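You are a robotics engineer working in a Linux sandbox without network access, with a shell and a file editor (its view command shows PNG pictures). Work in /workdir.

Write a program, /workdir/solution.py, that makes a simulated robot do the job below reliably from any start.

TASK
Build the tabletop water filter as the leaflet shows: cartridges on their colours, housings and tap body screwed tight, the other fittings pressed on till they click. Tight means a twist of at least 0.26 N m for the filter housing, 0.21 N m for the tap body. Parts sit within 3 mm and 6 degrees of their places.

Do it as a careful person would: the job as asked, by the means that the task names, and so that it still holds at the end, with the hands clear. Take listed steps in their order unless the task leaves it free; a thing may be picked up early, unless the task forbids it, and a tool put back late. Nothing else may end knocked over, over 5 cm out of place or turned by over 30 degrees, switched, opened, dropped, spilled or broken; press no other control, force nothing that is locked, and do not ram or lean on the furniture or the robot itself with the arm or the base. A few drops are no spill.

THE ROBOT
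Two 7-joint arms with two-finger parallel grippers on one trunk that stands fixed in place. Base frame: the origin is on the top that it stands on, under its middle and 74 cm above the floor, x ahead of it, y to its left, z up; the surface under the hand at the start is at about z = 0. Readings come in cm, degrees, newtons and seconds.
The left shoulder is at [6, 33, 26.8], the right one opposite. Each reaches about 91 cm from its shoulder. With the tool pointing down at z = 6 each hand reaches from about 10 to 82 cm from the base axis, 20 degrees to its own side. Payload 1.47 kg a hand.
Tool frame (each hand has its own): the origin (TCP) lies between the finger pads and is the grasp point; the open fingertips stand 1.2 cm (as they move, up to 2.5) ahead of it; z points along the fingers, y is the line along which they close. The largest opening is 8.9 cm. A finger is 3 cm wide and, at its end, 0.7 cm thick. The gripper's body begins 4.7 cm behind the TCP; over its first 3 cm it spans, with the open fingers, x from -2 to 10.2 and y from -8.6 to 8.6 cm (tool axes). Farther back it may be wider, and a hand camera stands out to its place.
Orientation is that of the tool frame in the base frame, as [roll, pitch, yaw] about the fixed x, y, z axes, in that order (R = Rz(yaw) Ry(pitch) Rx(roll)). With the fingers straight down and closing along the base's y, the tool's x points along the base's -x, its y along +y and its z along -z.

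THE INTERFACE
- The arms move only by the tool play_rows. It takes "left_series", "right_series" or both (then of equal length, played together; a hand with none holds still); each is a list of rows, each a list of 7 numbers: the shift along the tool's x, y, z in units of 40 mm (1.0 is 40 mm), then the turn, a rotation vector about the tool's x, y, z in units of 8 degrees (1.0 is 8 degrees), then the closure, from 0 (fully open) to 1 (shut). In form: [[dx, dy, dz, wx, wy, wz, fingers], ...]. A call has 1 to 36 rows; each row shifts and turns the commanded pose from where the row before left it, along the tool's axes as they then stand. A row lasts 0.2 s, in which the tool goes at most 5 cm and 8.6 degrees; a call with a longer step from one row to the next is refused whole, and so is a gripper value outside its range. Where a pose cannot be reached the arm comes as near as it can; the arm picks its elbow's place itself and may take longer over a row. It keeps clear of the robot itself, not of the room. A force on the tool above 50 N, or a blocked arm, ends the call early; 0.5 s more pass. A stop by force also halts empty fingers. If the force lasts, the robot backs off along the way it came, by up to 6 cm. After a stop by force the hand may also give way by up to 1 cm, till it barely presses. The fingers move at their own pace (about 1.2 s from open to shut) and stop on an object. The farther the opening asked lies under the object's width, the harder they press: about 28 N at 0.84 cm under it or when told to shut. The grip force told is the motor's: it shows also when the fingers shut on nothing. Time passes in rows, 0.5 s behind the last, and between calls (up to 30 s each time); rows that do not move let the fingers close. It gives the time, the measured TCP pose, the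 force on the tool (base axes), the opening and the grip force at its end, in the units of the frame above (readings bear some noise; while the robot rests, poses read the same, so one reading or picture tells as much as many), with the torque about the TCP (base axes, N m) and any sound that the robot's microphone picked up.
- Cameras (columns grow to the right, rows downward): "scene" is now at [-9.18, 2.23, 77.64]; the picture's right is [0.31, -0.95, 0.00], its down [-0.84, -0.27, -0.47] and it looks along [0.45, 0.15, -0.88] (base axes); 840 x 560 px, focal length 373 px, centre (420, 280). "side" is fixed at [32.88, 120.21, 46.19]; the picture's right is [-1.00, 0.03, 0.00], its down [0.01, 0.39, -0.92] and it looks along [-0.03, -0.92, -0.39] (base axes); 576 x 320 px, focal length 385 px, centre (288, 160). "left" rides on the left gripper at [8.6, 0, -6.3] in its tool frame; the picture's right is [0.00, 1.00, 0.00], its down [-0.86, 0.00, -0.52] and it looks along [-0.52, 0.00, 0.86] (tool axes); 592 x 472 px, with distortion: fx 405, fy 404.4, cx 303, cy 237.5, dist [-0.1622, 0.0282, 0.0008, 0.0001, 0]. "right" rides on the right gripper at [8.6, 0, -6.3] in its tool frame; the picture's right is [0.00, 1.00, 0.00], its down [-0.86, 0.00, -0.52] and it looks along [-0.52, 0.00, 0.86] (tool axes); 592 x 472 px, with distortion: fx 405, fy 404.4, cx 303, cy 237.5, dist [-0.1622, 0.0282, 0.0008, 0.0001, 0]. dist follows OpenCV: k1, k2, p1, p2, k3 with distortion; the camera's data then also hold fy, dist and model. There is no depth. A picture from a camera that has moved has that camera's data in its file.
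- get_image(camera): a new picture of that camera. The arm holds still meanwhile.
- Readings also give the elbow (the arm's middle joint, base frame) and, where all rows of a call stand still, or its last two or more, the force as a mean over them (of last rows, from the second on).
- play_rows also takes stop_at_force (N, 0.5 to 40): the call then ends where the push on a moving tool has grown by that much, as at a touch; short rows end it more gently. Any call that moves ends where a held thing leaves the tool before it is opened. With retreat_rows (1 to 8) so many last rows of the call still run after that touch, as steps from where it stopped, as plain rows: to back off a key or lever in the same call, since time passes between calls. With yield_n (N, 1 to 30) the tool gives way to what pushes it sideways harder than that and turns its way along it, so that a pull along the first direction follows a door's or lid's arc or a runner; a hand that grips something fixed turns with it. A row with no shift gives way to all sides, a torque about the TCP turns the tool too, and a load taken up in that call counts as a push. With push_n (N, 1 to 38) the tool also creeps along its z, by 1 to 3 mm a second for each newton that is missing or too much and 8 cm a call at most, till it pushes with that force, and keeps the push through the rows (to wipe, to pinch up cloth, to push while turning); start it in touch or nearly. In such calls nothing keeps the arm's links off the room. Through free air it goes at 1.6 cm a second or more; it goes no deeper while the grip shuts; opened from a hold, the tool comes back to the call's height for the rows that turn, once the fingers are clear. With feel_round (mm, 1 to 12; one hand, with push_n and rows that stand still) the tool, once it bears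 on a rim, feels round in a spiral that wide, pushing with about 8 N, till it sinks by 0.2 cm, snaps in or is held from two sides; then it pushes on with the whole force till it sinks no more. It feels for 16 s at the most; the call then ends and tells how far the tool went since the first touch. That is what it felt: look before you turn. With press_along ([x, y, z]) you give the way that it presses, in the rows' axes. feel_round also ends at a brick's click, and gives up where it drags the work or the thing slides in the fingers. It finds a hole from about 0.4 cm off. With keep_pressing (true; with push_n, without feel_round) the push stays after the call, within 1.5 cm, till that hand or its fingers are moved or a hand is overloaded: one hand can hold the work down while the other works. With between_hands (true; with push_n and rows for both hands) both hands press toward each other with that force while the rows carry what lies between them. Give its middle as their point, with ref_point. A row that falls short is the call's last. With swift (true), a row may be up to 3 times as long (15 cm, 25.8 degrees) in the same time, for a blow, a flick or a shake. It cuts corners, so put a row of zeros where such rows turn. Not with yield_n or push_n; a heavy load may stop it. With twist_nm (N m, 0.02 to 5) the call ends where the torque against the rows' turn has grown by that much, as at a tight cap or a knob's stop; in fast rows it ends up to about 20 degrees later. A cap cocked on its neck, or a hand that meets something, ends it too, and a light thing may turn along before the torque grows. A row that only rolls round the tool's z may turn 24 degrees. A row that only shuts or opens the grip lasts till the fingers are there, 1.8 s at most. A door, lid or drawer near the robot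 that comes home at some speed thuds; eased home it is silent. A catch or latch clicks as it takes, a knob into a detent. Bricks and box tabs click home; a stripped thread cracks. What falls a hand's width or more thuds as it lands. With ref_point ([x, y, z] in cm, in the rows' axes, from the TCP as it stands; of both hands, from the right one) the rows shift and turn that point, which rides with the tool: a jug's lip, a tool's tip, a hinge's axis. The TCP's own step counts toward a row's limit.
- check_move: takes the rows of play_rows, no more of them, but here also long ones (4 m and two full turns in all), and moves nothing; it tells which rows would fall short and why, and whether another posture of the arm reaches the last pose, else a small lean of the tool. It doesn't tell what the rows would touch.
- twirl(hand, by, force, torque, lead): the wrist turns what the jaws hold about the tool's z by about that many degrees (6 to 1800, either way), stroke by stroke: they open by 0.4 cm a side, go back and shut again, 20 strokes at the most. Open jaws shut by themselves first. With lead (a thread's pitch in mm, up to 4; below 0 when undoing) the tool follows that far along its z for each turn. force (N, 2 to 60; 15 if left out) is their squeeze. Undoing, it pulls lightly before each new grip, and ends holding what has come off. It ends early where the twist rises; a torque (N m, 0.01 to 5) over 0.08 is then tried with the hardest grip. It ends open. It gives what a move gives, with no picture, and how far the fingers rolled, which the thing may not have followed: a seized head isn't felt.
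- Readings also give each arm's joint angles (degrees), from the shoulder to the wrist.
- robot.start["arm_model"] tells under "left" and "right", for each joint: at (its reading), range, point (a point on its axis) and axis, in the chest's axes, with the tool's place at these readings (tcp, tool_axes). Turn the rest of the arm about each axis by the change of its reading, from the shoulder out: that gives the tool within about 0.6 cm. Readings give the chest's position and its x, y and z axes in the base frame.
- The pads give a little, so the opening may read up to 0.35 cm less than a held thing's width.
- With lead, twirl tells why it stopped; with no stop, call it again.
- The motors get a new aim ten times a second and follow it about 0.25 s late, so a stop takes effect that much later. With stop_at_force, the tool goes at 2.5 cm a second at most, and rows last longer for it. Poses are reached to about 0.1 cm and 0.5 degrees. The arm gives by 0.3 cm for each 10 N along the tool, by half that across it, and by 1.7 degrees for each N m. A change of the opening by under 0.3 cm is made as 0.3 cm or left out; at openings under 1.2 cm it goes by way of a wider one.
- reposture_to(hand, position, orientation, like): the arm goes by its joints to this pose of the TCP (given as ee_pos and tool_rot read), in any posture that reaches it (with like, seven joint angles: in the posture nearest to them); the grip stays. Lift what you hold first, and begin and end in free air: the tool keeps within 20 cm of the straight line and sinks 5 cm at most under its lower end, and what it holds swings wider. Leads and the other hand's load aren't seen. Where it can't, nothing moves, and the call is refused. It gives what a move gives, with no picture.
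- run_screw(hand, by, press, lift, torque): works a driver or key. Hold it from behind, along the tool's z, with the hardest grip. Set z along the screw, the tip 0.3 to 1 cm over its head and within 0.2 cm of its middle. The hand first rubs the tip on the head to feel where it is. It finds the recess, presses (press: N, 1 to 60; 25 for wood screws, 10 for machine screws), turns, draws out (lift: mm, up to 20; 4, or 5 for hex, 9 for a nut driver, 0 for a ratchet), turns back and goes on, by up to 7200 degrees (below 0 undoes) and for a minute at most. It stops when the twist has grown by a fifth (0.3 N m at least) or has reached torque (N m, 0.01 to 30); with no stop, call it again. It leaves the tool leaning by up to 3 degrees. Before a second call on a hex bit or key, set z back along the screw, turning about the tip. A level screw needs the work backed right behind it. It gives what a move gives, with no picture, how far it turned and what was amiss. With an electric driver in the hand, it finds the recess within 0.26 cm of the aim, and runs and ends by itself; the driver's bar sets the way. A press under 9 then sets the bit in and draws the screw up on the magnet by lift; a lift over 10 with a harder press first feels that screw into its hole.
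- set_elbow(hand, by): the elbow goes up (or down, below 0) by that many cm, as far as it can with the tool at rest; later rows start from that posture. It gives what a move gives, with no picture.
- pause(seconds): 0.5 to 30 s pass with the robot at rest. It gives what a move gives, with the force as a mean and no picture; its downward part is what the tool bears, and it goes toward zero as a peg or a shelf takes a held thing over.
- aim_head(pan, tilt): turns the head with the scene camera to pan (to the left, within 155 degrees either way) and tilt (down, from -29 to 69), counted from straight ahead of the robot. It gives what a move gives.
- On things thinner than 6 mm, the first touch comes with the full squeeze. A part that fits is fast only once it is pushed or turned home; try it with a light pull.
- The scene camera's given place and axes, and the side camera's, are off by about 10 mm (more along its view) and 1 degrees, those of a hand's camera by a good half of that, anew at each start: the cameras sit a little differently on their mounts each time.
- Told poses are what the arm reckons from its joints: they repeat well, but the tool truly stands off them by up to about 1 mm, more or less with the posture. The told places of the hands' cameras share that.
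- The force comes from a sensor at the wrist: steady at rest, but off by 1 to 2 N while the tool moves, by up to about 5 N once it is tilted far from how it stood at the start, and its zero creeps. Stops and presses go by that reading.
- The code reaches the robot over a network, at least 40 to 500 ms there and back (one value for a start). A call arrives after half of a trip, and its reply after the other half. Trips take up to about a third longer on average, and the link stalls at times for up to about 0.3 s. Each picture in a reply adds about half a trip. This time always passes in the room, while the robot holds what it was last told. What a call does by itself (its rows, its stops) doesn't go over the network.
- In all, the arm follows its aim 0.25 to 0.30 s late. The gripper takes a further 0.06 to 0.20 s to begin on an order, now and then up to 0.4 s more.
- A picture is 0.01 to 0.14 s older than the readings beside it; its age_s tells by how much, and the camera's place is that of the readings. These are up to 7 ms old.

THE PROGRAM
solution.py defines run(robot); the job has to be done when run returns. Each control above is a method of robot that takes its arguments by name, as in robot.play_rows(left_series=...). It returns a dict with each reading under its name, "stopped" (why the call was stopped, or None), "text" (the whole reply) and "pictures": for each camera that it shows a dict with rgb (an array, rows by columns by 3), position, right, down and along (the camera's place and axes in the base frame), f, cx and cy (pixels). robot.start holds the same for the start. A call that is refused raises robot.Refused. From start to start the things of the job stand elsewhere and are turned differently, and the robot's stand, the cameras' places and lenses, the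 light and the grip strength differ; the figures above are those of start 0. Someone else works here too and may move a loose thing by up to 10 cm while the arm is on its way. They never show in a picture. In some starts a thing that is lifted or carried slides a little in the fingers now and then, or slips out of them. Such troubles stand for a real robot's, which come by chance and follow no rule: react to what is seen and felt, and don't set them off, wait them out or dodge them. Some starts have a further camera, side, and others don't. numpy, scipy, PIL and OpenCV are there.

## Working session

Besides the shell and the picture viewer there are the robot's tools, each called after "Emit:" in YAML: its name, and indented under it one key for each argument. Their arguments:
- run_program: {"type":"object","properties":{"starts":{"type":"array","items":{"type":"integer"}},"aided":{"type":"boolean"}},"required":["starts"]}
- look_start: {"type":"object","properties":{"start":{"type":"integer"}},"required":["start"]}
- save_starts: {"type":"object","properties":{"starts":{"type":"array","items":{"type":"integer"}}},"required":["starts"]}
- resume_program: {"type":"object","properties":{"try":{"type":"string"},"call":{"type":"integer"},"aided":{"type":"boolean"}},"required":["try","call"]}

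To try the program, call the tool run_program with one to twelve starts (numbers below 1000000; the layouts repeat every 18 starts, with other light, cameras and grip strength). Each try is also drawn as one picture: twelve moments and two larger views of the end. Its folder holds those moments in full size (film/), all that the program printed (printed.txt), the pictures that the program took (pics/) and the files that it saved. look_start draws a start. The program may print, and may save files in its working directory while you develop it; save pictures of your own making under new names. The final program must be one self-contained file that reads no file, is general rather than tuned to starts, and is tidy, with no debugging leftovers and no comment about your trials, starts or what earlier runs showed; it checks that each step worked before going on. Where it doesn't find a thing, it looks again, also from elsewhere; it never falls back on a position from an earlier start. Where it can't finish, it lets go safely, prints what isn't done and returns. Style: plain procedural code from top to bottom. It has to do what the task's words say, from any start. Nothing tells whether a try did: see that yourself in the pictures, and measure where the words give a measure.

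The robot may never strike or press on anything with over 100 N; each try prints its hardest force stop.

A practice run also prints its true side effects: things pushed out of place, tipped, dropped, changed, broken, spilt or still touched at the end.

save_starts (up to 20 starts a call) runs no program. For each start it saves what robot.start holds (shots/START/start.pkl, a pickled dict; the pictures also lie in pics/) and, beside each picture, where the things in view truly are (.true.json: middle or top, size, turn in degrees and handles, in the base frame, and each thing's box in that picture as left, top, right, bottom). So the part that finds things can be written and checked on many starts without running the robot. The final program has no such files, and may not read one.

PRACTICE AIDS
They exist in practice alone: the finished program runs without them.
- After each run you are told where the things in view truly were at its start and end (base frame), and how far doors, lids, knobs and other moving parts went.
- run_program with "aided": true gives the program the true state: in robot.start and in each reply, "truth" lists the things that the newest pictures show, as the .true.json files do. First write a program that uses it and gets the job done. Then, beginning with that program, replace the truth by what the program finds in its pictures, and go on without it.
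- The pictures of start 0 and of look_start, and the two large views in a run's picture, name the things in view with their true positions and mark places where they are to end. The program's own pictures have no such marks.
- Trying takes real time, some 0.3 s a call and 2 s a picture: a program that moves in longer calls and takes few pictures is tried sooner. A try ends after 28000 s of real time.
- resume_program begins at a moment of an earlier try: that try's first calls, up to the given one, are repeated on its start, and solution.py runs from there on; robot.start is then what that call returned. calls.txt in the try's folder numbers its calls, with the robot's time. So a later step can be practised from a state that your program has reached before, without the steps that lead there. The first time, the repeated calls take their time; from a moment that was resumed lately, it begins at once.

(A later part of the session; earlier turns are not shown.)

```bash
cd /workdir; cat src/70_plan.py; cat x/full.py; cat dev.py; cat build.py; cat cl.sh
```

```text
# ---------------------------------------------------------------- planning a move
# A way is a dict: hand, width of the hold, gap a side on the way in, grasp (the tool's pose in the thing's frame),
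# goal (the thing's pose where it is let go) and final (whether that is its place in the filter).

ALL_ROUND = range(0, 360, 10)
CARTRIDGE = [((0,), (0, 0), 3.8, (6.4, 7.4), (5.5, 7.0, 4.0))]
ELBOW = [((90, 270), (0, 0), 1.8, (1.0, 1.8), (1.5, 2.0)), ((0, 180), (0, -0.5), 2.8, (1.0,), (1.9, 2.3))]
HOLDS = {  # yaws of the tool, middle and width of the hold, heights of the fingertips from above and from the side
    "ring": [((0, 180), (0, 2.4), 0.8, (0.1,), ())],
    "yellow cartridge": CARTRIDGE, "black cartridge": CARTRIDGE, "green cartridge": CARTRIDGE,
    "housing": [((0,), (0, 0), 5.6, (7.0, 8.0), (6.0, 7.5, 4.5))],
    "drip well": [((0, 180), (0, 0), 5.6, (0.7,), ()), ((90, 270), (0, 0), 6.6, (0.7,), ())],
    "tap washer": [((0,), (0, 0), 3.8, (0.1,), ())],
    "mineral cartridge": [((0,), (0, 0), 3.2, (5.2, 6.2), (4.5, 6.0, 3.0))],
    "drip grid": [(range(0, 360, 15), (2.1, 0), 1.3, (1.5,), ())],
    "tap body": [((0,), (0, 0), 2.8, (2.9, 3.5), (2.5, 3.3))],
    "flow knob": [((0,), (0, 0), 2.8, (0.6, 1.1), (1.0,))],
    "gauge": [((0,), (0, 0), 4.0, (1.7, 2.2), (2.5, 2.0))],
    "orange elbow": ELBOW, "red elbow": ELBOW,
    "spout": [((0, 180), (0.7, 0), 1.2, (6.0,), ()), ((90, 270), (0, 0), 1.2, (), (4.0, 5.0))],
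}
SCREWED = {"housing": 0.26, "tap body": 0.21}  # the least twist, in N m
DROPPED = {"ring": 1.7, "tap washer": 0.65}  # how far above its place the fingertips have to stay
ENTRY = {"ring": 0, "yellow cartridge": 2.35, "black cartridge": 2.35, "green cartridge": 2.35, "housing": 0.9,
         "drip well": 0.5, "tap washer": 1.0, "drip grid": 1.45, "tap body": 0.95, "mineral cartridge": 1.3, "flow knob": 1.3,
         "gauge": 1.3, "orange elbow": 1.3, "red elbow": 1.3, "spout": 1.3}  # how far above its seat a thing may meet it
FROM_ABOVE, FROM_ASIDE = (0, 15, -15, 30, -30), (45, -45, 60, -60, 70, -70, 35, -35)  # tilts of the tool off a thing's axis
FROM_BELOW = (90, -90, 110, -110, 135, -135)
EMPTY = dict.fromkeys(("tight", "near", "roomy"), np.zeros(MAP_SHAPE, np.float32))


def grasps(kind, tilts):
    """The ways to hold a thing with the tool tilted off its axis; a lowered camera sees less well."""
    found = []
    for yaws, centre, width, tips, sides in HOLDS[kind]:
        for tilt in tilts:
            sin, cos = abs(np.sin(np.radians(tilt))), abs(np.cos(np.radians(tilt)))
            if abs(tilt) <= 30:
                places = [(rank + max(tilt / 5, -tilt / 2.5), 0.75 * (tilt != 0), tip + 1.5 * sin) for rank, tip in enumerate(tips)]
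            else:
                dips = (0.6, 0.45) if kind not in ROUND else (min(width / 2 - 0.35, 2.0), 0.8)
                places = [(rank + 3 * shallow, dip - 1.5 * cos, height)
                          for rank, height in enumerate(sides) for shallow, dip in enumerate(dips)]
            for cost, past, height in places:
                pose = pointing_down((np.sign(tilt) * past, 0, height), 0, tilt) @ shift(0, 0, -fingertip(width))
                found += [{"cost": cost, "width": width, "tips": height, "grasp": placed(*centre, 0, yaw) @ pose} for yaw in yaws]
    return found


def end_grasps(kind):
    """The ways to hold a short thing that lies on its side between its two ends."""
    length = SHAPES[kind]["points"][:, 2].max()
    across = shift(0, 0, length / 2) @ turn((1, 0, 0), 90)
    return [{"cost": 2 * abs(aside) - 3 * dip, "width": length,
             "grasp": turn(UP, spin) @ across @ turn(UP, flip) @ shift(aside, 0, dip - fingertip(length))}
            for spin, flip, dip, aside in product(spins(kind)[:1] if kind in ROUND else ALL_ROUND, (0, 180), (0.55, 0.2), (0, 0.5, -0.5, 1, -1))
            if length < 7]


def touches(hand, yaws):
    """The ways to set a hand's shut fingertips on a point."""
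    return [{"cost": abs(tilt) / 4, "hand": hand, "width": 0,
             "grasp": pointing_down((0, 0, 0), yaw, tilt) @ shift(1.5 * np.sign(tilt), 0, -fingertip(0))}
            for tilt in FROM_ABOVE for yaw in yaws]


def spins(kind):
    return ALL_ROUND if kind in ROUND else (0,)


def crowding(pose, width, gap, room, own):
    """A cost for how close the gripper comes to things as it opens by gap a side; None where it would touch one."""
    if lean(pose) > 76 or abs(pose[2, 1]) > 0.55:
        return None
    fingers, rest = (carry(pose, np.vstack(pair)) for pair in zip(gripper_points(width), gripper_points(width + 2 * gap)))
    if headroom(room["tight"], fingers) < 0.07 or min(headroom(room["near"], rest), headroom(own, rest)) < 0.3:
        return None
    return 2.0 * sum((headroom(room["near"], fingers) < 0, headroom(room["roomy"], fingers) < 0,
                      headroom(room["roomy"], rest) < 1))


def own_map(kind, pose):
    heights = np.zeros(MAP_SHAPE, np.float32)
    stamp(heights, SHAPES[kind], pose)
    return widened(heights, 0.5)


def parked_robot(hand):
    """Balls round the mast and the other arm at its park."""
    return np.vstack([MAST, standing_balls(OTHER[hand], S[OTHER[hand]]["parked"])])


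def reaches(hand, pose, width, room):
    """Whether the arm can hold the tool at the pose, clear of the robot and the room."""
    return is_clear(hand, posture(hand, pose), hand_points(width), parked_robot(hand), room)


def strain(hand, pose):
    """A cost for the wrist being very far from the shoulder or very near, for leaning, and for a wound-up roll."""
    *_, lean_x, lean_y, yaw = polar(hand, pose)
    reach = np.linalg.norm((pose[:3, 3] - 24 * pose[:3, 2] - S[hand]["points"][1])[:2])
    return (max(reach - 62, 0) / 3 + max(27 - reach, 0) / 1.5 + reach / 40
            + (yaw / 110) ** 2 + max(lean_y, 0) / 25 + abs(lean_x) / 30 + lean(pose) ** 2 / 1200)


def ways_to_take(kind, pose, holds, room, banned, own=None):
    """The ways in which a hand can take a thing with one of the holds, spun where it is round; the best first."""
    if time.process_time() > S["deadline"]:
        return
    own, ways, tried = own_map(kind, pose) if own is None else own, [], list(banned)
    for hold in holds:
        for spin in spins(kind):
            grasp = turn(UP, spin) @ hold["grasp"]
            at = pose @ grasp
            for rank, gap in enumerate((0.8, 0.5, 0.3)):
                cost = crowding(at, hold["width"], gap, room, own)
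                if cost is not None:
                    cost += hold["cost"] + 2 * rank + 8 * abs(at[2, 1])
                    ways += [{**hold, "hand": hand, "gap": gap, "spin": spin, "grasp": grasp,
                              "cost": cost + strain(hand, at) + 1.5 * (hand != S["busy"])}
                             for hand in ([hold["hand"]] if "hand" in hold else HANDS)]
                    break
    for way in sorted(ways, key=lambda way: way["cost"]):
        at = pose @ way["grasp"]
        if any(hand == way["hand"] and np.linalg.norm(at[:3, 3] - other[:3, 3]) < 1.2
               and np.linalg.norm(turn_vector(inverse(at) @ other)) < 22 for hand, other in tried):
            continue
        if all(reaches(way["hand"], raised(at, up), way["width"] + 2 * way["gap"], room) for up in (0, 5)):
            tried.append((way["hand"], at))
            yield way


def release_pose(kind, goal, way):
    """Where a thing is let go: above the goal if the fingertips need that to stay clear."""
    tips = carry(goal @ way["grasp"], gripper_points(way["width"])[0])[:, 2].min()
    floor = lowest(kind, goal) + (DROPPED.get(kind, 0.12) if way["final"] else 0.12)
    return raised(goal, max(floor - tips, 0))


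def ways_to_put(kind, goal, way, yaws, room):
    """The way, with each of the goal's yaws in which its hand can leave the thing there; the best first."""
    own, options = own_map(kind, goal), []
    stroke = 30 if way["final"] and kind in SCREWED else 0
    for yaw in yaws:
        pose = placed(*goal[:3, 3], yaw) @ shift(*-goal[:3, 3]) @ goal
        release = release_pose(kind, pose, way)
        costs = [crowding(release @ turn(UP, part) @ way["grasp"], way["width"], 0.3, room, own)
                 for part in range(-stroke, stroke + 1, 10)]
        if None not in costs:
            options.append((np.mean(costs) + strain(way["hand"], release @ way["grasp"]), yaw, pose, release))
    for cost, _, pose, release in sorted(options, key=lambda option: option[:2]):
        if all(reaches(way["hand"], release @ turn(UP, part) @ way["grasp"], way["width"], room) for part in {-stroke, stroke}):
            yield {**way, "goal": pose, "cost": way["cost"] + cost}


def endings(kind, pose, goal, room):
    """The holds, each with its hand, with which a thing can be put in its place. A lying spout cannot be stood up."""
    holds = []
    for hold in grasps(kind, (0,) if kind in SCREWED else FROM_ASIDE if kind == "spout" and not upright(pose) else FROM_ABOVE):
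        for hand in HANDS:
            ways = islice(ways_to_put(kind, goal, {**hold, "hand": hand, "final": True}, spins(kind), room), 4)
            holds += islice((way for way in ways if brings(kind, park_pose(hand), S[hand]["parked"], way, room)), 1)
    return holds


def free_spots(radius, hands, near, room):
    """Places with that much room on the bare table or in a tray, which the hands reach well; the best first."""
    heights = room["exact"][::2, ::2]
    on_table, in_tray = (cv2.distanceTransform(level.astype(np.uint8), cv2.DIST_L2, 5)[::3, ::3] / 2
                         for level in (S["bare"] & (heights < 0.1), S["table"] & (np.abs(heights - 0.5) < 0.05)))
    free, spots = on_table + in_tray, GROUND[::3, ::3] + (in_tray > 0)[..., None] * 0.5 * UP
    cost = (np.linalg.norm(spots - near, axis=2) / 15 + np.maximum(radius + 6 - free, 0)
            + np.maximum(np.abs(spots[..., 0] - 32) - 14, 0) / 2)
    for hand in HANDS:
        distance = np.linalg.norm((spots - S[hand]["points"][1])[..., :2], axis=2)
        cost += (1 if hand in hands else 0.2) * (np.maximum(distance - 56, 0) ** 2 / 25 + np.maximum(28 - distance, 0) / 2)
    cost[free < radius + 1.5] = np.inf
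    while cost.min() < 30:
        spot = spots[np.unravel_index(cost.argmin(), cost.shape)]
        above = [(hand, pointing_down(spot + 10 * UP, bearing(spot - S[hand]["points"][1]))) for hand in set(hands)]
        good = all(reaches(hand, pose, 4, room) for hand, pose in above)
        cost[np.linalg.norm(spots - spot, axis=2) < (8 if good else 4)] = np.inf
        if good:
            yield spot


def ways_aside(kind, rest, way, taker, near, room):
    """The way, with goals at free spots where the thing rests in the given pose for the taker's hand."""
    radius = np.linalg.norm(carry(rest, SHAPES[kind]["points"])[:, :2], axis=1).max()
    for spot in islice(free_spots(radius, (way["hand"], taker), near, room), 5):
        yield from islice(ways_to_put(kind, shift(*spot) @ rest, {**way, "final": False}, range(0, 360, 40), room), 4)


def hover_pose(kind, pose, way):
    """The tool's pose for a close look at a thing before it is gripped: with the fingertips clear above it."""
    top = carry(pose, SHAPES[kind]["points"])[:, 2].max()
    tips = carry(pose @ way["grasp"], gripper_points(way["width"])[0])[:, 2].min()
    return raised(pose @ way["grasp"], max(top + 1.5 - tips, 3.5))


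def hover_height(kind, way):
    """How far above its goal a thing is held for a look at both."""
    return 2.5 if not way["final"] else 11 if kind == "housing" else ENTRY[kind] + 2.2


def brings(kind, start, angles, way, room):
    """Whether the arm finds a way from the start, with the thing in its hand, to the hover over the goal."""
    load = hand_points(way["width"], carry(inverse(way["grasp"]), SHAPES[kind]["points"][::3]))
    end = raised(release_pose(kind, way["goal"], way) @ way["grasp"], hover_height(kind, way))
    return route(way["hand"], start, angles, end, load, room, parked_robot(way["hand"])) is not None


def has_route(kind, pose, way, room):
    """Whether the arm finds a way from its park to the thing, and with the thing to the goal."""
    hand, at, points = way["hand"], pose @ way["grasp"], hand_points(way["width"] + 2 * way["gap"])
    there = route(hand, park_pose(hand), S[hand]["parked"], hover_pose(kind, pose, way), points, room, parked_robot(hand))
    return there and brings(kind, at, solve(hand, there[-1], at, 12), way, room)


def standing_grasps(kind, tilts):
    """The holds with which a thing can be stood on the table."""
    return [{**hold, "cost": hold["cost"] + lean(hold["grasp"]) ** 2 / 1200} for hold in grasps(kind, tilts)
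            if crowding(shift(20, 0, 0.1) @ hold["grasp"], hold["width"], 0.3, EMPTY, EMPTY["near"]) is not None]


def next_move(kind, pose, ends, room, banned, depth):
    """A move after which depth more take the thing to its place with one of the endings; or None."""
    if depth == 0:
        ways = ({**way, "goal": way["goal"] @ turn(UP, -way["spin"])}
                for way in islice(ways_to_take(kind, pose, ends if upright(pose) or kind == "spout" else [], room, banned), 8))
        return next((way for way in ways if has_route(kind, pose, way, room)), None)
    choices, near = [], (middle(SHAPES[kind], pose) + ends[0]["goal"][:3, 3]) / 2 * (1, 1, 0)
    sides = [rest for rest in (LYING if kind in ROUND else LOOKS[kind][3]) if rest[0]]
    if sides and not upright(pose) and (depth > 1 or kind == "spout"):
        choices.append(([resting(kind, *side) @ turn(UP, spin) for side in sides for spin in spins(kind)],
                        grasps(kind, FROM_ASIDE + FROM_BELOW) + end_grasps(kind)))
    if kind != "spout":
        choices.append(([np.eye(4)], standing_grasps(kind, FROM_ABOVE if upright(pose) else FROM_ASIDE)))
    for rests, holds in choices:
        for way in islice(ways_to_take(kind, pose, holds, room, banned), 8):
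            taker = min(ends, key=lambda end: end["cost"] - 2 * (end["hand"] == way["hand"]))["hand"]
            moves = ways_aside(kind, min(rests, key=lambda rest: lean(rest @ way["grasp"])), way, taker, near, room)
            for move in islice((move for move in moves if next_move(kind, move["goal"], ends, room, [], depth - 1)), 2):
                if has_route(kind, pose, move, room):
                    return move
    return None


def plan(thing, goal, banned):
    """The next move of a thing: to its place if a hand can do that, or else to a free spot to be gripped anew."""
    kind, room = thing["kind"], map_room(others_than(thing))
    ends = {}
    for margin, depth, around in product(MARGINS[:2], range(3), PARKS):
        choose_park(around)
        S["margin"], S["deadline"] = margin, time.process_time() + 10 + 15 * depth
        if (margin, around) not in ends:
            ends[margin, around] = endings(kind, thing["pose"], goal, room)
        way = ends[margin, around] and next_move(kind, thing["pose"], ends[margin, around], room, banned, depth)
        if way:
            return way
    raise Trouble("no hand finds a way to move it")
def _start(robot):
    robot=_Rec(robot); S.clear(); S.update(robot=robot,reading=robot.start,views=[],fine={},heard='',searches=0,busy=None)
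    return robot
def _steps(which):
    for k in which:
        kind,loc=STEPS[k]; S['step']=k; S['cap']=S['reading']['t']+330; save_state()
        try: mount(kind,loc)
        except Exception as e:
            note('ERROR',kind,repr(e),_tb.format_exc()[-400:] if not isinstance(e,Trouble) else '',said()); print('ERR',kind,repr(e)[:60])
            if any(S[h]['load'] is not None for h in HANDS): return
    S['cap']=1e9; S['room']=map_room(S['things'])
    for h in HANDS: park(h)
def run(robot):
    t0=_tm.time(); robot=_start(robot); learn_arms(robot.start)
    survey(); note('things',[t['kind'][:5] for t in S['things']])
    _steps(WHICH.get(_ST,range(len(STEPS))))
    print(round(S['reading']['t']),round(_tm.time()-t0),round(_tm.process_time()))
WHICH={}

# ---- development recorder
import pickle as _pk, time as _tm, os as _os, traceback as _tb
_ST=int(_os.getcwd().split('start')[-1].split('_')[0]) if 'start' in _os.getcwd() else -1
class _Rec:
    def __init__(s, robot):
        s._r=robot; s.start=robot.start; s.Refused=robot.Refused; s.n=0; s.f=open('log.pkl','wb'); _pk.dump(('start',{},robot.start,0),s.f); s.t=_tm.process_time(); s.truth=None
    def __getattr__(s, name):
        def f(**kw):
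            cpu=_tm.process_time()-s.t
            if S['reading']['t']>S.get('cap',1e9): S['cap']=1e9; raise TimeoutError('cap')
            try: r=getattr(s._r,name)(**kw)
            except s.Refused as e:
                _pk.dump((name,kw,str(e),cpu),s.f); s.f.flush(); s.n+=1; s.t=_tm.process_time(); raise
            r['wall']=_tm.time(); _pk.dump((name,kw,r,cpu),s.f); s.f.flush(); s.n+=1; s.t=_tm.process_time()
            if name=='get_image': s.truth=r.get('truth')
            return r
        return f
def _fmt(a):
    if isinstance(a,np.ndarray) and a.shape==(4,4): a=np.r_[a[:3,3],turn_vector(a)]
    if isinstance(a,(np.ndarray,list,tuple)): return '['+' '.join(_fmt(x) for x in a)+']'
    if isinstance(a,(float,np.floating)): return ('%.2f'%a).replace('-0.00','0').replace('0.00','0') if abs(a)<10 else '%.1f'%a
    return str(a)
def note(*a,view=None,pose=None):
    n=getattr(S['robot'],'n',0)
    open('notes.txt','a').write('%d %.0f '%(n,S['reading']['t'])+' '.join(_fmt(x) for x in a)+'\n')
    if view is not None:
        q=project(view,before(view,pose),outline(view,SHAPES[a[1]],before(view,pose),400)[0]); im=view['image'][...,::-1].copy()
        for p in q: cv2.circle(im,tuple(np.round(p*8).astype(int)),3,(0,255,0),-1,cv2.LINE_AA,3)
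        _os.makedirs('o',exist_ok=True); cv2.imwrite('o/%04d_%s.jpg'%(n,a[0]),cv2.rotate(im,cv2.ROTATE_180),[1,88])
def save_state():
    _pk.dump({k:v for k,v in S.items() if k not in('robot','views','room','reading')},open('state%04d.pkl'%S['robot'].n,'wb'))
def said():
    t=S['reading']['text']; return ' / '.join(l for l in t.split('\n') if not l.startswith(('left_','right_','chest','head','t:')))[:400]
def true_rel(name,goal):
    T=[t for t in S['robot'].truth or [] if t['name']==name]
    if not T: return None
    t=min(T,key=lambda t:np.linalg.norm(np.array(t['centre'][:2])-goal[:2,3])); return np.r_[np.array(t['centre'][:2])-goal[:2,3],t['foot_top_z'][0]-TOP,t['tilt'],t['yaw']]
_TN={'housing':'filter housing','ring':'sealing ring','gauge':'pressure gauge'}
import sys,glob
src=''.join(open(f).read().rstrip('\n')+'\n\n' for f in sorted(glob.glob('/workdir/src/*.py'))).rstrip('\n')+'\n'
open('/workdir/core.py','w').write(src)
if len(sys.argv)>1: src+=open('/workdir/dev.py').read()+'\n'+open(sys.argv[1]).read()
if len(sys.argv)>1 or '--final' in sys.argv or True: open('/workdir/solution.py','w').write(src)
cl () 
{ 
    sed -E 's/ \| (left|right) joints allow[^/]*//; s/the force on the tool changed by as much as was asked.*/FORCE/; s/ (left|right) joints allow[^/]*//' $1 | cut -c1-${2:-200}
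}
```

```bash
cd /workdir; . ./cl.sh; cl runs/011_start23/notes.txt 190 | grep -E '^[0-9]' | awk '$1>=425 && $1<=620'
```

```text
425 892 felt drip grid 0.78 [-0.32 0.04] 
427 896 touch drip grid 0.78 [0.35 0.02] [0.40 -0.50 0.70 0.03 0.03 0] 
428 897 push 2.50 [0 -0.20 2.20] [0 -0.02 -0.01] 
430 900 felt drip grid 0.78 [0.40 0.02] 
431 900 TROUBLE the drip grid does not go onto its seat
436 908 held drip grid 0.14 [-0.04 0.01 -0.01 -0.01 -0.14 0.31] | 0.41 [-0.22 -0.01 0.47 0.14 -17.1 0.63]
438 910 held drip grid 0.40 [0 -0.01 0 0.01 0.03 0.73] | 0.38 [-0.53 0.03 0.77 -0.25 -6.67 -1.52]
439 913 set drip grid 0.32
441 916 PLAN drip grid left True 15.0 15.0 1.30 0.80 [43.7 7.72 0]
443 918 see drip grid 0.60 [-0.11 0.03 0.01 -0.06 0.13 -0.97]
444 921 down drip grid -0.02 [-0.05 0 0.01 0.28 0.04 -0.21] None
445 923 grip drip grid 1.23 28.1
447 927 held drip grid 0.46 [0 -0.01 -0.01 0.02 0.07 0.52] | 0.49 [0.15 0.01 -0.16 -0.18 0.62 0.33]
447 927 base base 0.67 [-0.01 0.02 -0.01 0 0 -0.07]
448 932 touch drip grid 0.11 [0.04 -0.05] [-0.60 0.20 0.90 -0.01 -0.10 0.01] 
451 934 base base 0.61 [0.04 0.04 -0.01 0 0 0.03]
451 934 after drip grid 0.55 [0.14 0.09 0.21 -0.25 1.42 0.23] true [-0.07 -0.26 0.30 0 -88.0]
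451 934 PLAN tap body left False 10.0 0 6.30 0.80 [38.9 -20.7 1.40]
453 939 see tap body 0.68 [-0.03 0.02 0.02 -1.12 0.03 -0.01]
454 942 down tap body -0.04 [-0.05 0.02 0.03 0.23 -0.01 0] None
455 944 grip tap body 6.41 27.7
457 948 held tap body 0.47 [0.02 0.03 -0.04 -0.10 0.01 -0.09] | 0.49 [0.03 0.04 -0.08 -0.38 2.15 -0.61]
458 951 set tap body 0.08
460 954 PLAN tap body left False 45.0 45.0 2.80 0.80 [40.6 7.68 1.40]
462 960 see tap body 0.57 [-0.02 -0.05 -0.02 0.15 0.02 -0.01]
463 963 down tap body 0.04 [0.06 -0.01 0 0.02 -0.02 0.16] None
464 965 grip tap body 2.72 28.2
466 972 held tap body 0.55 [-0.06 -0.01 -0.07 0.02 -0.15 -0.13] | 0.55 [-0.02 0 -0.10 0.01 -0.49 -0.04]
467 975 set tap body 0.19
469 977 PLAN tap body left True 0 0.06 2.80 0.80 [42.3 4.80 0.01]
471 983 see tap body 0.45 [-0.06 -0.06 0 -0.03 -0.04 0.69]
472 986 down tap body 0.02 [0.01 0.02 -0.02 -0.06 0.03 0.15] None
473 988 grip tap body 2.80 28.5
475 994 held tap body 0.53 [0.01 0 -0.06 0.15 0.64 -0.15] | 0.53 [0.05 0 -0.11 0.14 0.43 -0.51]
475 994 base base 0.67 [0 -0.02 0.04 0 0 0.07]
476 998 touch tap body 0.75 [-0.02 0.02] [-0.20 0.50 1.30 0.01 0 0] 
477 999 stroke tap body 50 49.9 [-0.02 -0.05 -0.02] [-1.40 0.50 5.90 0.07 -0.01 0.03] None
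480 1006 stroke tap body 90 140.0 [0.04 -0.18 -0.06] [-1.00 1.40 5.90 0.02 0 0.02] None
483 1012 stroke tap body 90 230.4 [0.06 -0.23 -0.06] [1.80 -3.20 4.80 -0.11 0.04 0.03] None
486 1019 stroke tap body 90 320.6 [0.01 -0.29 -0.04] [1.00 -4.80 5.60 -0.01 -0.15 0] None
489 1025 stroke tap body 90 410.7 [0.04 -0.36 -0.06] [5.50 -9.10 5.10 0.11 -0.19 0.04] None
492 1031 stroke tap body 90 500.5 [0.01 -0.39 -0.05] [7.20 -11.7 5.10 -0.23 -0.09 0.04] None
495 1037 stroke tap body 90 590.3 [-0.01 -0.32 -0.06] [7.80 -13.3 3.50 -0.14 -0.33 0.06] None
498 1043 stroke tap body 90 680.2 [-0.05 -0.40 -0.06] [5.60 -14.8 4.70 -0.09 -0.26 0.05] None
501 1051 stroke tap body 90 770.6 [0.04 -0.64 -0.08] [-3.50 -5.40 7.00 -0.06 0.09 0.06] None
504 1059 stroke tap body 90 860.8 [0.06 -0.77 -0.10] [-12.9 4.80 6.80 -0.02 0.23 0.04] None
507 1067 stroke tap body 90 950.9 [0.29 -0.60 -0.08] [-17.3 6.80 6.20 0.14 0.34 0.04] None
510 1074 stroke tap body 90 1040.3 [0.53 -1.09 -0.05] [-10.2 11.6 7.30 0.31 0.39 0.02] None
513 1082 stroke tap body 90 1129.6 [0.01 0.13 -0.07] [-1.60 9.70 5.10 0.19 -0.02 0.01] None
516 1090 stroke tap body 90 1218.8 [-0.03 0.46 -0.05] [7.30 2.80 5.40 0 -0.11 0.05] None
519 1098 stroke tap body 90 1308.2 [-0.09 0.75 -0.05] [9.30 -3.30 5.90 0 -0.36 0.04] None
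522 1105 stroke tap body 90 1398.1 [-0.04 0.33 -0.08] [7.80 -5.20 6.30 -0.05 0 0.02] None
525 1112 stroke tap body 90 1487.8 [-0.04 0.25 -0.07] [5.40 -7.60 5.30 0.05 -0.07 0.02] None
528 1120 stroke tap body 90 1578.1 [0 -0.11 -0.08] [3.60 -5.20 7.70 -0.02 -0.13 0.03] None
531 1127 stroke tap body 90 1668.2 [-0.01 -0.19 -0.04] [2.50 -2.10 5.00 -0.16 -0.16 0.02] None
534 1134 stroke tap body 90 1758.1 [0.02 -0.06 -0.03] [0.80 0.70 7.00 0.09 0.09 0.02] None
537 1142 stroke tap body 90 1848.3 [-0.02 -0.03 -0.10] [-1.10 2.00 7.00 0.02 0.04 0.02] None
540 1150 stroke tap body 90 1938.1 [-0.03 0.03 -0.07] [-4.20 3.60 6.80 0.01 0.01 0.02] None
543 1157 stroke tap body 90 2028.0 [-0.03 -0.14 -0.09] [-5.30 6.60 7.20 0.19 0.28 0.02] None
546 1165 stroke tap body 90 2118.0 [-0.01 0.04 -0.07] [-9.80 10.0 7.40 0.10 0.22 0.01] None
549 1172 stroke tap body 90 2208.2 [0 -0.07 -0.05] [-8.90 7.60 4.50 0.27 0.18 0.02] None
551 1177 TROUBLE the tap body does not come tight
557 1186 LOST it has slipped out of the fingers/ stops so far: 2, the hardest at 50 N / stopped in row 4 (left hand): the held thing left the tool; the commanded pose is now the measured one
561 1193 finds tap body [[0.44 [45.7 -14.8 1.54] 0]]
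561 1193 PLAN tap body left False 20.0 0 6.30 0.80 [46.1 -11.7 1.40]
563 1200 see tap body 0.23 [-0.34 0.35 6.08 178.6 -0.70 6.66]
563 1200 LOST the tap body is not where it was/ stops so far: 2, the hardest at 50 N
567 1208 finds tap body [[0.46 [43.2 -13.7 1.92] -0.04]]
567 1208 PLAN tap body left False 22.3 70.0 2.80 0.80 [43.6 -10.6 1.92]
568 1217 TROUBLE the left hand did not get there: stopped in row 19 (left hand): the force on the tool passed its limit at 50 N (the readings are from after the stop); the commanded pose is 
569 1218 PLAN tap body right False 31.5 60.0 2.80 0.80 [43.6 -10.6 1.92]
578 1236 see tap body 0.23 [-0.33 0.26 6.81 170.1 0.10 -7.57]
578 1236 LOST the tap body is not where it was/ stops so far: 3, the hardest at 50 N
582 1245 finds tap body [[0.46 [42.8 -14.7 3.24] 1.00]]
582 1245 PLAN tap body right True 0 0.06 2.80 0.80 [42.8 -14.7 0.01]
584 1250 see tap body 0.22 [-0.10 0 0 0.04 0.11 7.20]
585 1253 down tap body 2.47 [0.08 0 -2.47 -0.09 0.07 0.25] stopped in row 8 (right hand): FORCE
585 1253 TROUBLE the fingers met something beside the tap body/ stops so far: 3, the hardest at 50 N / stopped in row 8 (right hand): FORCE
586 1254 PLAN tap body right True 0.12 0.06 2.80 0.80 [42.7 -14.7 0.01]
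588 1256 see tap body 0.28 [-0.04 0.17 0 0.03 -0.06 -3.84]
589 1258 down tap body 4.97 [0 0.03 -4.97 0.22 -0.22 -0.59] stopped in row 3 (right hand): FORCE
589 1258 TROUBLE the fingers met something beside the tap body/ stops so far: 3, the hardest at 50 N / stopped in row 3 (right hand): FORCE
590 1259 PLAN tap body right True 0.09 0.06 2.80 0.80 [42.7 -14.5 0.01]
592 1263 see tap body 0.28 [-0.23 0.10 0 -0.01 -0.11 1.70]
593 1266 down tap body 2.43 [0.01 -0.12 -2.43 0.21 -0.02 0.01] stopped in row 8 (right hand): FORCE
593 1266 TROUBLE the fingers met something beside the tap body/ stops so far: 3, the hardest at 50 N / stopped in row 8 (right hand): FORCE
593 1266 ERROR tap body TimeoutError('cap') "solution.py", line 407, in command
593 1266 PLAN flow knob right True 15.0 15.0 2.80 0.80 [22.6 -39.6 0.51]
597 1272 see flow knob 0.64 [-0.21 0.01 0.01 -0.08 0.09 5.27]
598 1276 down flow knob -0.01 [0.05 0.01 0 -0.14 0.17 0.20] None
599 1277 grip flow knob 2.77 27.6
603 1285 TROUBLE the right hand did not get there: stopped in row 3 (right hand): the force on the tool passed its limit at 50 N (the readings are from after the stop); the commanded pose is
606 1292 held flow knob 0.34 [-0.18 0.01 -0.08 -0.01 -0.29 0.14] | 0.59 [-0.01 0.01 -0.08 -0.16 -20.9 -0.09]
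608 1294 held flow knob 0.69 [0.01 0 0 -0.05 -0.04 -0.26] | 0.71 [0.03 -0.01 -0.02 -0.14 -1.08 -0.06]
609 1297 set flow knob 0.05
611 1300 PLAN flow knob right True 0 0.06 2.80 0.80 [42.2 4.76 0.01]
613 1302 see flow knob 0.66 [-0.05 0.02 -0.02 0.01 0.04 -2.49]
614 1306 down flow knob 0.01 [0 -0.02 -0.01 0.10 -0.16 -0.07] None
615 1307 grip flow knob 2.77 28.2
616 1312 TROUBLE the right hand did not get there: stopped in row 22 (right hand): the force on the tool passed its limit at 50 N (the readings are from after the stop); the commanded pose i
619 1318 held flow knob 0.09 [-0.29 -0.01 -0.05 0.02 -0.13 -0.05] | 0.21 [-0.60 -0.01 0.06 0.04 -6.35 0.14]
```

```bash
cd /workdir; cat t24.py; cat lg.py; ls runs/011_start23 | head -30; ls runs/011_start23/o | awk -F_ '$1>440 && $1<600' | tr '\n' ' '; . ./cl.sh; for s in 24 25 26; do echo == $s; cl runs/011_start$s/notes.txt 150 | grep -E '^[0-9]' | grep -E 'tap body|twist' | grep -A60 'touch tap body' | head -42; done
```

```text
from dv import *
import sys
run,st,a,b=map(int,sys.argv[1:5]); L=lg.load(run,st)
for i in range(a,b+1):
    n,kw,r,cpu=L[i]
    if isinstance(r,str): print(i,n,'REFUSED',r[:200]); continue
    h=kw.get('hand') or kw.get('camera') or ('left' if 'left_series' in kw else 'right')
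    if n=='get_image': print(i,n,h); continue
    rows=kw.get(h+'_series',[])
    print(i,n,h,'%.1f'%r['t'],len(rows),'rows',{k:v for k,v in kw.items() if not k.endswith('series') and k not in('hand','position','orientation','like')},r[h+'_ee_pos'],r[h+'_tool_rot'],'F',r[h+'_contact_force'],'op',r[h+'_opening'],r[h+'_gripper_force'],r.get('heard') or '',(r['stopped'] or '')[:70])
    if len(sys.argv)>5: print(np.array(rows)[:8])
import pickle,glob,numpy as np
def load(run,st=None):
    d=glob.glob(f'/workdir/runs/{run:03d}_start{"*" if st is None else st}')[0]
    f=open(d+'/log.pkl','rb'); out=[]
    while True:
        try: out.append(pickle.load(f))
        except Exception: break
    return out
def pics(L):
    """[(hand, picture, readings before, truth)]"""
    out=[]; rd=L[0][2]
    for n,kw,r,cpu in L[1:]:
        if isinstance(r,str): continue
        if n=='get_image': out.append((kw['camera'],r['pictures'][kw['camera']],rd,r.get('truth')))
        elif 'left_ee_pos' in r: rd=r
    return out
calls.txt
film
film.png
log.pkl
notes.txt
o
pics
printed.txt
solution.py
state0044.pkl
state0072.pkl
state0104.pkl
state0126.pkl
state0146.pkl
state0156.pkl
state0169.pkl
state0196.pkl
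state0224.pkl
state0266.pkl
state0282.pkl
state0315.pkl
state0361.pkl
state0451.pkl
state0593.pkl
state0748.pkl
state0896.pkl
state0965.pkl
state1107.pkl
0443_see.jpg 0447_held.jpg 0451_after.jpg 0453_see.jpg 0457_held.jpg 0462_see.jpg 0466_held.jpg 0471_see.jpg 0475_held.jpg 0563_see.jpg 0578_see.jpg 0584_see.jpg 0588_see.jpg 0592_see.jpg 0597_see.jpg == 24
385 948 touch tap body 0.71 [-0.08 -0.04] [0.10 -0.20 1.30 -0.02 0.08 -0.01] 
386 950 stroke tap body 40 40.1 [-0.01 0 -0.02] [-0.90 -2.80 6.70 -0.05 0.02 0.02] None
389 957 stroke tap body 70 110.1 [0 0.04 -0.04] [-1.20 -2.20 6.50 0.02 0.02 0.02] None
392 964 stroke tap body 70 180.3 [-0.02 0.08 -0.05] [-1.80 1.40 5.40 -0.08 0.10 0.02] None
395 971 stroke tap body 70 250.3 [0.02 0.08 -0.01] [-2.20 2.90 4.50 -0.03 0.11 0.02] None
398 978 stroke tap body 70 320.3 [-0.01 0.10 -0.03] [-3.80 3.20 4.80 0.23 0.11 0.03] None
401 985 stroke tap body 70 390.2 [0 0.10 -0.04] [-3.40 6.80 3.50 -0.10 0.19 0.01] None
404 992 stroke tap body 70 460.1 [0.03 0.14 -0.04] [-7.90 7.80 6.00 -0.03 0.17 0.03] None
407 999 stroke tap body 70 529.9 [0.01 0.14 -0.04] [-7.50 12.1 2.70 0.22 0.14 0.02] None
410 1006 stroke tap body 70 599.4 [-0.05 0.10 -0.02] [-7.90 11.6 4.90 0.18 0.21 0.03] None
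413 1012 stroke tap body 60 659.3 [-0.02 -0.10 -0.05] [-6.70 6.40 7.90 0.17 0.21 0.01] None
416 1019 stroke tap body 60 719.2 [0.02 0.10 -0.03] [-6.40 6.50 7.90 0.12 0.12 0.02] None
419 1027 stroke tap body 60 779.0 [0.01 0.04 -0.03] [-3.40 6.00 7.60 0.09 0.21 0.03] None
422 1035 stroke tap body 70 849.1 [-0.02 0.19 -0.05] [-2.00 2.60 6.70 -0.07 0.17 0.02] None
425 1042 stroke tap body 60 909.2 [0.01 0.08 -0.01] [0.90 0.50 4.90 -0.06 0.05 0.03] None
428 1049 stroke tap body 70 979.3 [0 0.10 -0.02] [1.40 -2.60 5.90 -0.04 0.05 0.02] None
431 1058 stroke tap body 70 1049.4 [0.01 0.10 -0.05] [3.50 -5.60 6.60 -0.09 -0.21 0.03] None
434 1065 stroke tap body 70 1119.3 [-0.01 0.09 -0.03] [5.50 -7.20 4.50 -0.02 0.02 0.02] None
437 1073 stroke tap body 60 1179.3 [0.06 0.19 -0.07] [6.00 -9.00 5.50 -0.29 0.03 0.03] None
440 1081 stroke tap body 70 1249.0 [0 0.13 -0.03] [8.60 -12.6 5.60 -0.28 -0.19 0.03] None
443 1090 stroke tap body 70 1318.9 [0.02 0.16 -0.05] [8.90 -14.9 6.60 -0.22 -0.05 0.02] None
446 1097 stroke tap body 60 1378.8 [0.06 0.28 -0.03] [7.30 -17.7 6.90 -0.38 -0.07 -0.01] None
449 1105 stroke tap body 60 1438.8 [0.06 0.23 -0.03] [5.10 -19.3 6.30 -0.30 -0.15 0.01] None
452 1112 stroke tap body 70 1508.6 [-0.02 -0.13 -0.05] [4.50 -17.3 5.60 -0.34 -0.08 0.04] None
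455 1120 stroke tap body 70 1578.7 [-0.03 -0.28 -0.04] [3.90 -13.0 5.50 -0.38 0.04 0.05] None
458 1128 stroke tap body 60 1638.2 [-0.06 -0.11 -0.04] [3.20 -14.4 5.70 -0.14 -0.04 0.03] None
461 1136 stroke tap body 70 1708.4 [-0.05 -0.26 -0.02] [2.50 -8.80 5.70 -0.24 -0.03 0.03] None
464 1144 stroke tap body 60 1768.3 [-0.02 -0.12 -0.02] [-0.20 -6.50 5.70 -0.19 0.02 0.02] None
467 1151 stroke tap body 60 1827.7 [-0.01 -0.10 -0.05] [-3.60 -7.30 7.10 0.02 -0.03 0.04] None
470 1159 stroke tap body 60 1887.3 [-0.02 -0.19 -0.03] [-4.00 -5.20 8.20 -0.20 0.05 0.04] None
473 1168 stroke tap body 60 1945.6 [0.02 -0.14 -0.06] [0.60 0.40 0.90 -0.04 0.12 -0.23] stopped in row 8 (ri
474 1169 twist 0.19 140.3 
475 1171 twist 0.33 138.2 
478 1174 after tap body 0.61 [0 0.01 0.04 0.31 0.15 -0.33] true None
== 25
354 774 touch tap body 0.68 [-0.04 0.01] [0.10 0.30 1.20 0.01 0.05 0] 
355 775 stroke tap body 30 30.0 [-0.01 0 -0.02] [-1.10 1.20 3.90 0 0 0.03] None
358 781 stroke tap body 70 100.0 [-0.01 0.03 -0.03] [-2.00 3.00 6.00 0.01 0.04 0.04] None
361 787 stroke tap body 70 169.9 [0.01 -0.05 -0.03] [-1.20 0.50 3.10 0.25 0.05 0.02] None
364 793 stroke tap body 70 240.0 [0 -0.08 -0.01] [-1.30 1.60 5.90 0.04 0.03 0.03] None
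367 798 stroke tap body 70 309.7 [0 -0.07 -0.02] [-0.80 -0.60 5.30 0.04 0.06 0.03] None
370 804 stroke tap body 70 379.7 [0.01 -0.03 -0.04] [-0.40 -1.20 5.10 0.07 0.06 0.02] None
373 810 stroke tap body 70 449.9 [0.01 -0.01 -0.03] [-0.30 -1.10 5.40 0.01 0.02 0.03] None
376 816 stroke tap body 70 520.1 [0 -0.04 -0.03] [-1.00 -0.70 5.30 0.04 0.01 0.03] None
379 822 stroke tap body 70 590.2 [0.01 -0.01 -0.03] [-1.10 1.30 6.60 0.02 0.03 0.02] None
382 828 stroke tap body 70 660.1 [0 -0.03 -0.04] [-1.00 1.40 6.40 0.01 0.07 0.03] None
385 834 stroke tap body 70 730.1 [0.02 -0.05 -0.03] [-1.10 1.50 6.20 -0.01 0.04 0.04] None
388 841 stroke tap body 70 800.0 [0.01 -0.02 -0.04] [-1.70 2.30 6.10 0.02 0.03 0.03] None
391 848 stroke tap body 70 869.8 [0.01 -0.01 -0.02] [-1.70 2.40 6.10 0.03 0.05 0.02] None
394 855 stroke tap body 70 939.9 [0.01 0 -0.04] [-3.40 1.70 7.10 -0.05 0.03 0.02] None
397 862 stroke tap body 70 1009.9 [0.03 -0.11 -0.04] [-5.00 2.10 6.40 0.02 0.02 0.03] None
400 870 stroke tap body 70 1079.8 [0.01 -0.04 -0.03] [-2.50 2.70 5.90 0.02 0.06 0.02] None
403 877 stroke tap body 70 1150.0 [0.02 -0.06 -0.05] [-1.90 2.20 5.80 -0.01 0.02 0.01] None
406 884 stroke tap body 70 1220.1 [0 -0.05 -0.03] [-2.50 2.70 6.40 0 0.06 -0.01] None
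409 891 stroke tap body 70 1289.9 [0.01 -0.02 -0.03] [-2.00 2.90 6.10 0.01 0.03 0.02] None
412 898 stroke tap body 70 1359.7 [0.01 0.03 -0.06] [-2.40 3.20 6.10 0.01 0.08 0.02] None
415 905 stroke tap body 70 1429.5 [0 -0.01 -0.03] [-5.20 2.90 6.20 0.01 0.06 0] None
418 911 stroke tap body 70 1448.0 [0.01 -0.03 -0.02] [-0.50 0.90 1.10 0.07 -0.01 -0.13] stopped in row 4 (le
419 913 twist 0.38 -152.7 
422 915 after tap body 0.58 [0.01 -0.05 -0.08 0.08 0.03 -0.63] true None
== 26
361 776 touch tap body 1.17 [-0.02 0.03] [-0.50 0 -0.10 0.01 -0.07 -0.01] 
362 777 stroke tap body 30 29.9 [0 0.02 -0.37] [-2.80 -2.70 6.10 -0.01 -0.02 0.01] None
365 783 stroke tap body 50 80.2 [0 -0.11 -0.04] [-1.60 -5.70 7.20 -0.03 -0.02 0.03] None
368 788 stroke tap body 50 130.0 [-0.02 -0.09 -0.03] [-1.00 -7.70 5.50 -0.03 -0.08 0.03] None
371 794 stroke tap body 50 180.0 [0 -0.06 -0.02] [-0.90 -6.90 5.00 0.04 -0.03 0.01] None
374 799 stroke tap body 50 229.8 [-0.02 -0.09 -0.04] [1.40 -11.9 6.10 0.01 -0.11 0.03] None
377 805 stroke tap body 50 279.7 [0 -0.04 -0.02] [2.00 -13.7 6.30 -0.06 -0.04 0.02] None
380 811 stroke tap body 50 329.5 [-0.01 -0.05 -0.02] [3.50 -13.6 3.90 -0.17 -0.06 -0.02] None
383 816 stroke tap body 50 379.5 [-0.01 -0.01 -0.02] [2.00 -13.5 4.30 -0.26 -0.05 0] None
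386 822 stroke tap body 50 429.7 [0 0 -0.02] [2.10 -15.8 4.70 -0.23 -0.11 0.02] None
389 828 stroke tap body 50 479.8 [-0.01 -0.08 -0.03] [1.70 -16.2 4.60 -0.06 -0.12 0.03] None
392 833 stroke tap body 50 529.7 [0 -0.03 -0.02] [2.10 -15.5 5.50 -0.44 -0.03 0.02] None
395 838 stroke tap body 50 579.6 [0.01 -0.01 -0.02] [2.60 -14.9 5.10 -0.37 -0.06 0.02] None
398 844 stroke tap body 50 629.3 [-0.01 -0.06 -0.01] [1.70 -15.2 5.30 -0.45 -0.05 0.03] None
401 850 stroke tap body 50 679.3 [-0.01 -0.05 -0.02] [2.80 -16.7 5.40 -0.09 -0.10 -0.01] None
404 855 stroke tap body 50 728.9 [0.01 -0.01 -0.02] [2.80 -14.9 4.90 -0.38 -0.01 0.01] None
407 861 stroke tap body 50 778.7 [0 -0.05 -0.03] [2.30 -15.7 4.90 -0.28 -0.09 0.04] None
410 867 stroke tap body 50 828.5 [0 0 -0.02] [-0.20 -17.3 7.10 -0.38 -0.08 0.01] None
413 873 stroke tap body 50 878.5 [-0.03 -0.13 -0.05] [0.10 -15.3 6.70 -0.43 -0.05 0.02] None
416 879 stroke tap body 50 928.5 [0 -0.04 -0.02] [-0.30 -17.4 7.30 -0.47 -0.11 0.03] None
419 886 stroke tap body 50 978.3 [0 -0.05 -0.03] [0.60 -16.6 4.50 -0.41 -0.13 0.02] None
422 892 stroke tap body 50 1028.1 [-0.04 -0.09 -0.04] [2.00 -14.7 5.40 -0.46 -0.06 0.04] None
425 898 stroke tap body 50 1078.0 [-0.01 -0.09 -0.01] [-0.60 -14.4 5.40 -0.18 -0.09 0.01] None
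428 905 stroke tap body 50 1128.0 [-0.02 0 -0.02] [1.80 -16.2 5.50 -0.24 -0.13 -0.01] None
431 911 stroke tap body 50 1178.1 [0.01 -0.05 -0.03] [-1.00 -15.7 6.40 -0.14 -0.13 0.02] None
434 917 stroke tap body 50 1227.8 [-0.03 -0.16 0.01] [2.10 -12.9 3.30 -0.09 -0.13 0.03] None
437 923 stroke tap body 50 1277.6 [0 -0.01 -0.03] [2.10 -12.2 3.80 -0.16 -0.08 0.01] None
440 929 stroke tap body 50 1327.3 [-0.02 -0.14 -0.02] [0.90 -10.2 5.60 -0.21 -0.03 0.02] None
443 936 stroke tap body 50 1377.5 [-0.01 -0.05 -0.03] [1.20 -13.0 6.90 -0.27 -0.07 0.04] None
446 941 stroke tap body 50 1427.3 [0 -0.07 -0.02] [-1.60 -9.30 6.70 -0.23 -0.07 0.03] None
449 947 stroke tap body 50 1477.5 [-0.08 -0.12 -0.03] [0.40 -8.00 7.40 -0.30 0.01 0.03] None
452 953 stroke tap body 50 1527.2 [-0.02 -0.09 -0.05] [-1.40 -6.30 5.50 -0.25 -0.01 0.03] None
455 959 stroke tap body 50 1577.3 [0 -0.08 -0.03] [-1.70 -6.50 5.70 -0.04 -0.10 0.03] None
458 966 stroke tap body 50 1627.2 [-0.06 -0.11 -0.04] [-1.80 -4.40 4.90 0.02 -0.05 0.02] None
461 973 stroke tap body 50 1677.2 [-0.02 -0.09 -0.04] [-2.10 -5.30 7.10 -0.03 0 0.02] None
464 979 stroke tap body 50 1727.3 [-0.02 -0.05 -0.03] [-1.10 -4.60 4.20 0.02 -0.02 0.02] None
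467 985 stroke tap body 50 1777.2 [-0.01 -0.10 -0.03] [-5.40 -1.80 7.20 0.04 0 0.02] None
470 992 stroke tap body 50 1827.0 [-0.04 -0.10 -0.04] [-2.70 2.10 5.70 -0.07 0.05 0] None
473 997 stroke tap body 50 1876.5 [-0.01 -0.01 -0.02] [-2.40 1.60 5.40 -0.03 0.06 0.01] None
476 1004 stroke tap body 50 1926.4 [-0.01 -0.04 -0.02] [-2.40 2.20 5.50 -0.07 0.10 0.02] None
479 1010 stroke tap body 50 1975.9 [0 -0.02 -0.03] [-2.80 -1.00 6.80 0.01 0.01 0.01] None
482 1016 stroke tap body 50 2025.8 [-0.01 -0.05 -0.02] [-2.30 1.90 5.40 -0.06 0.05 0.02] None
```

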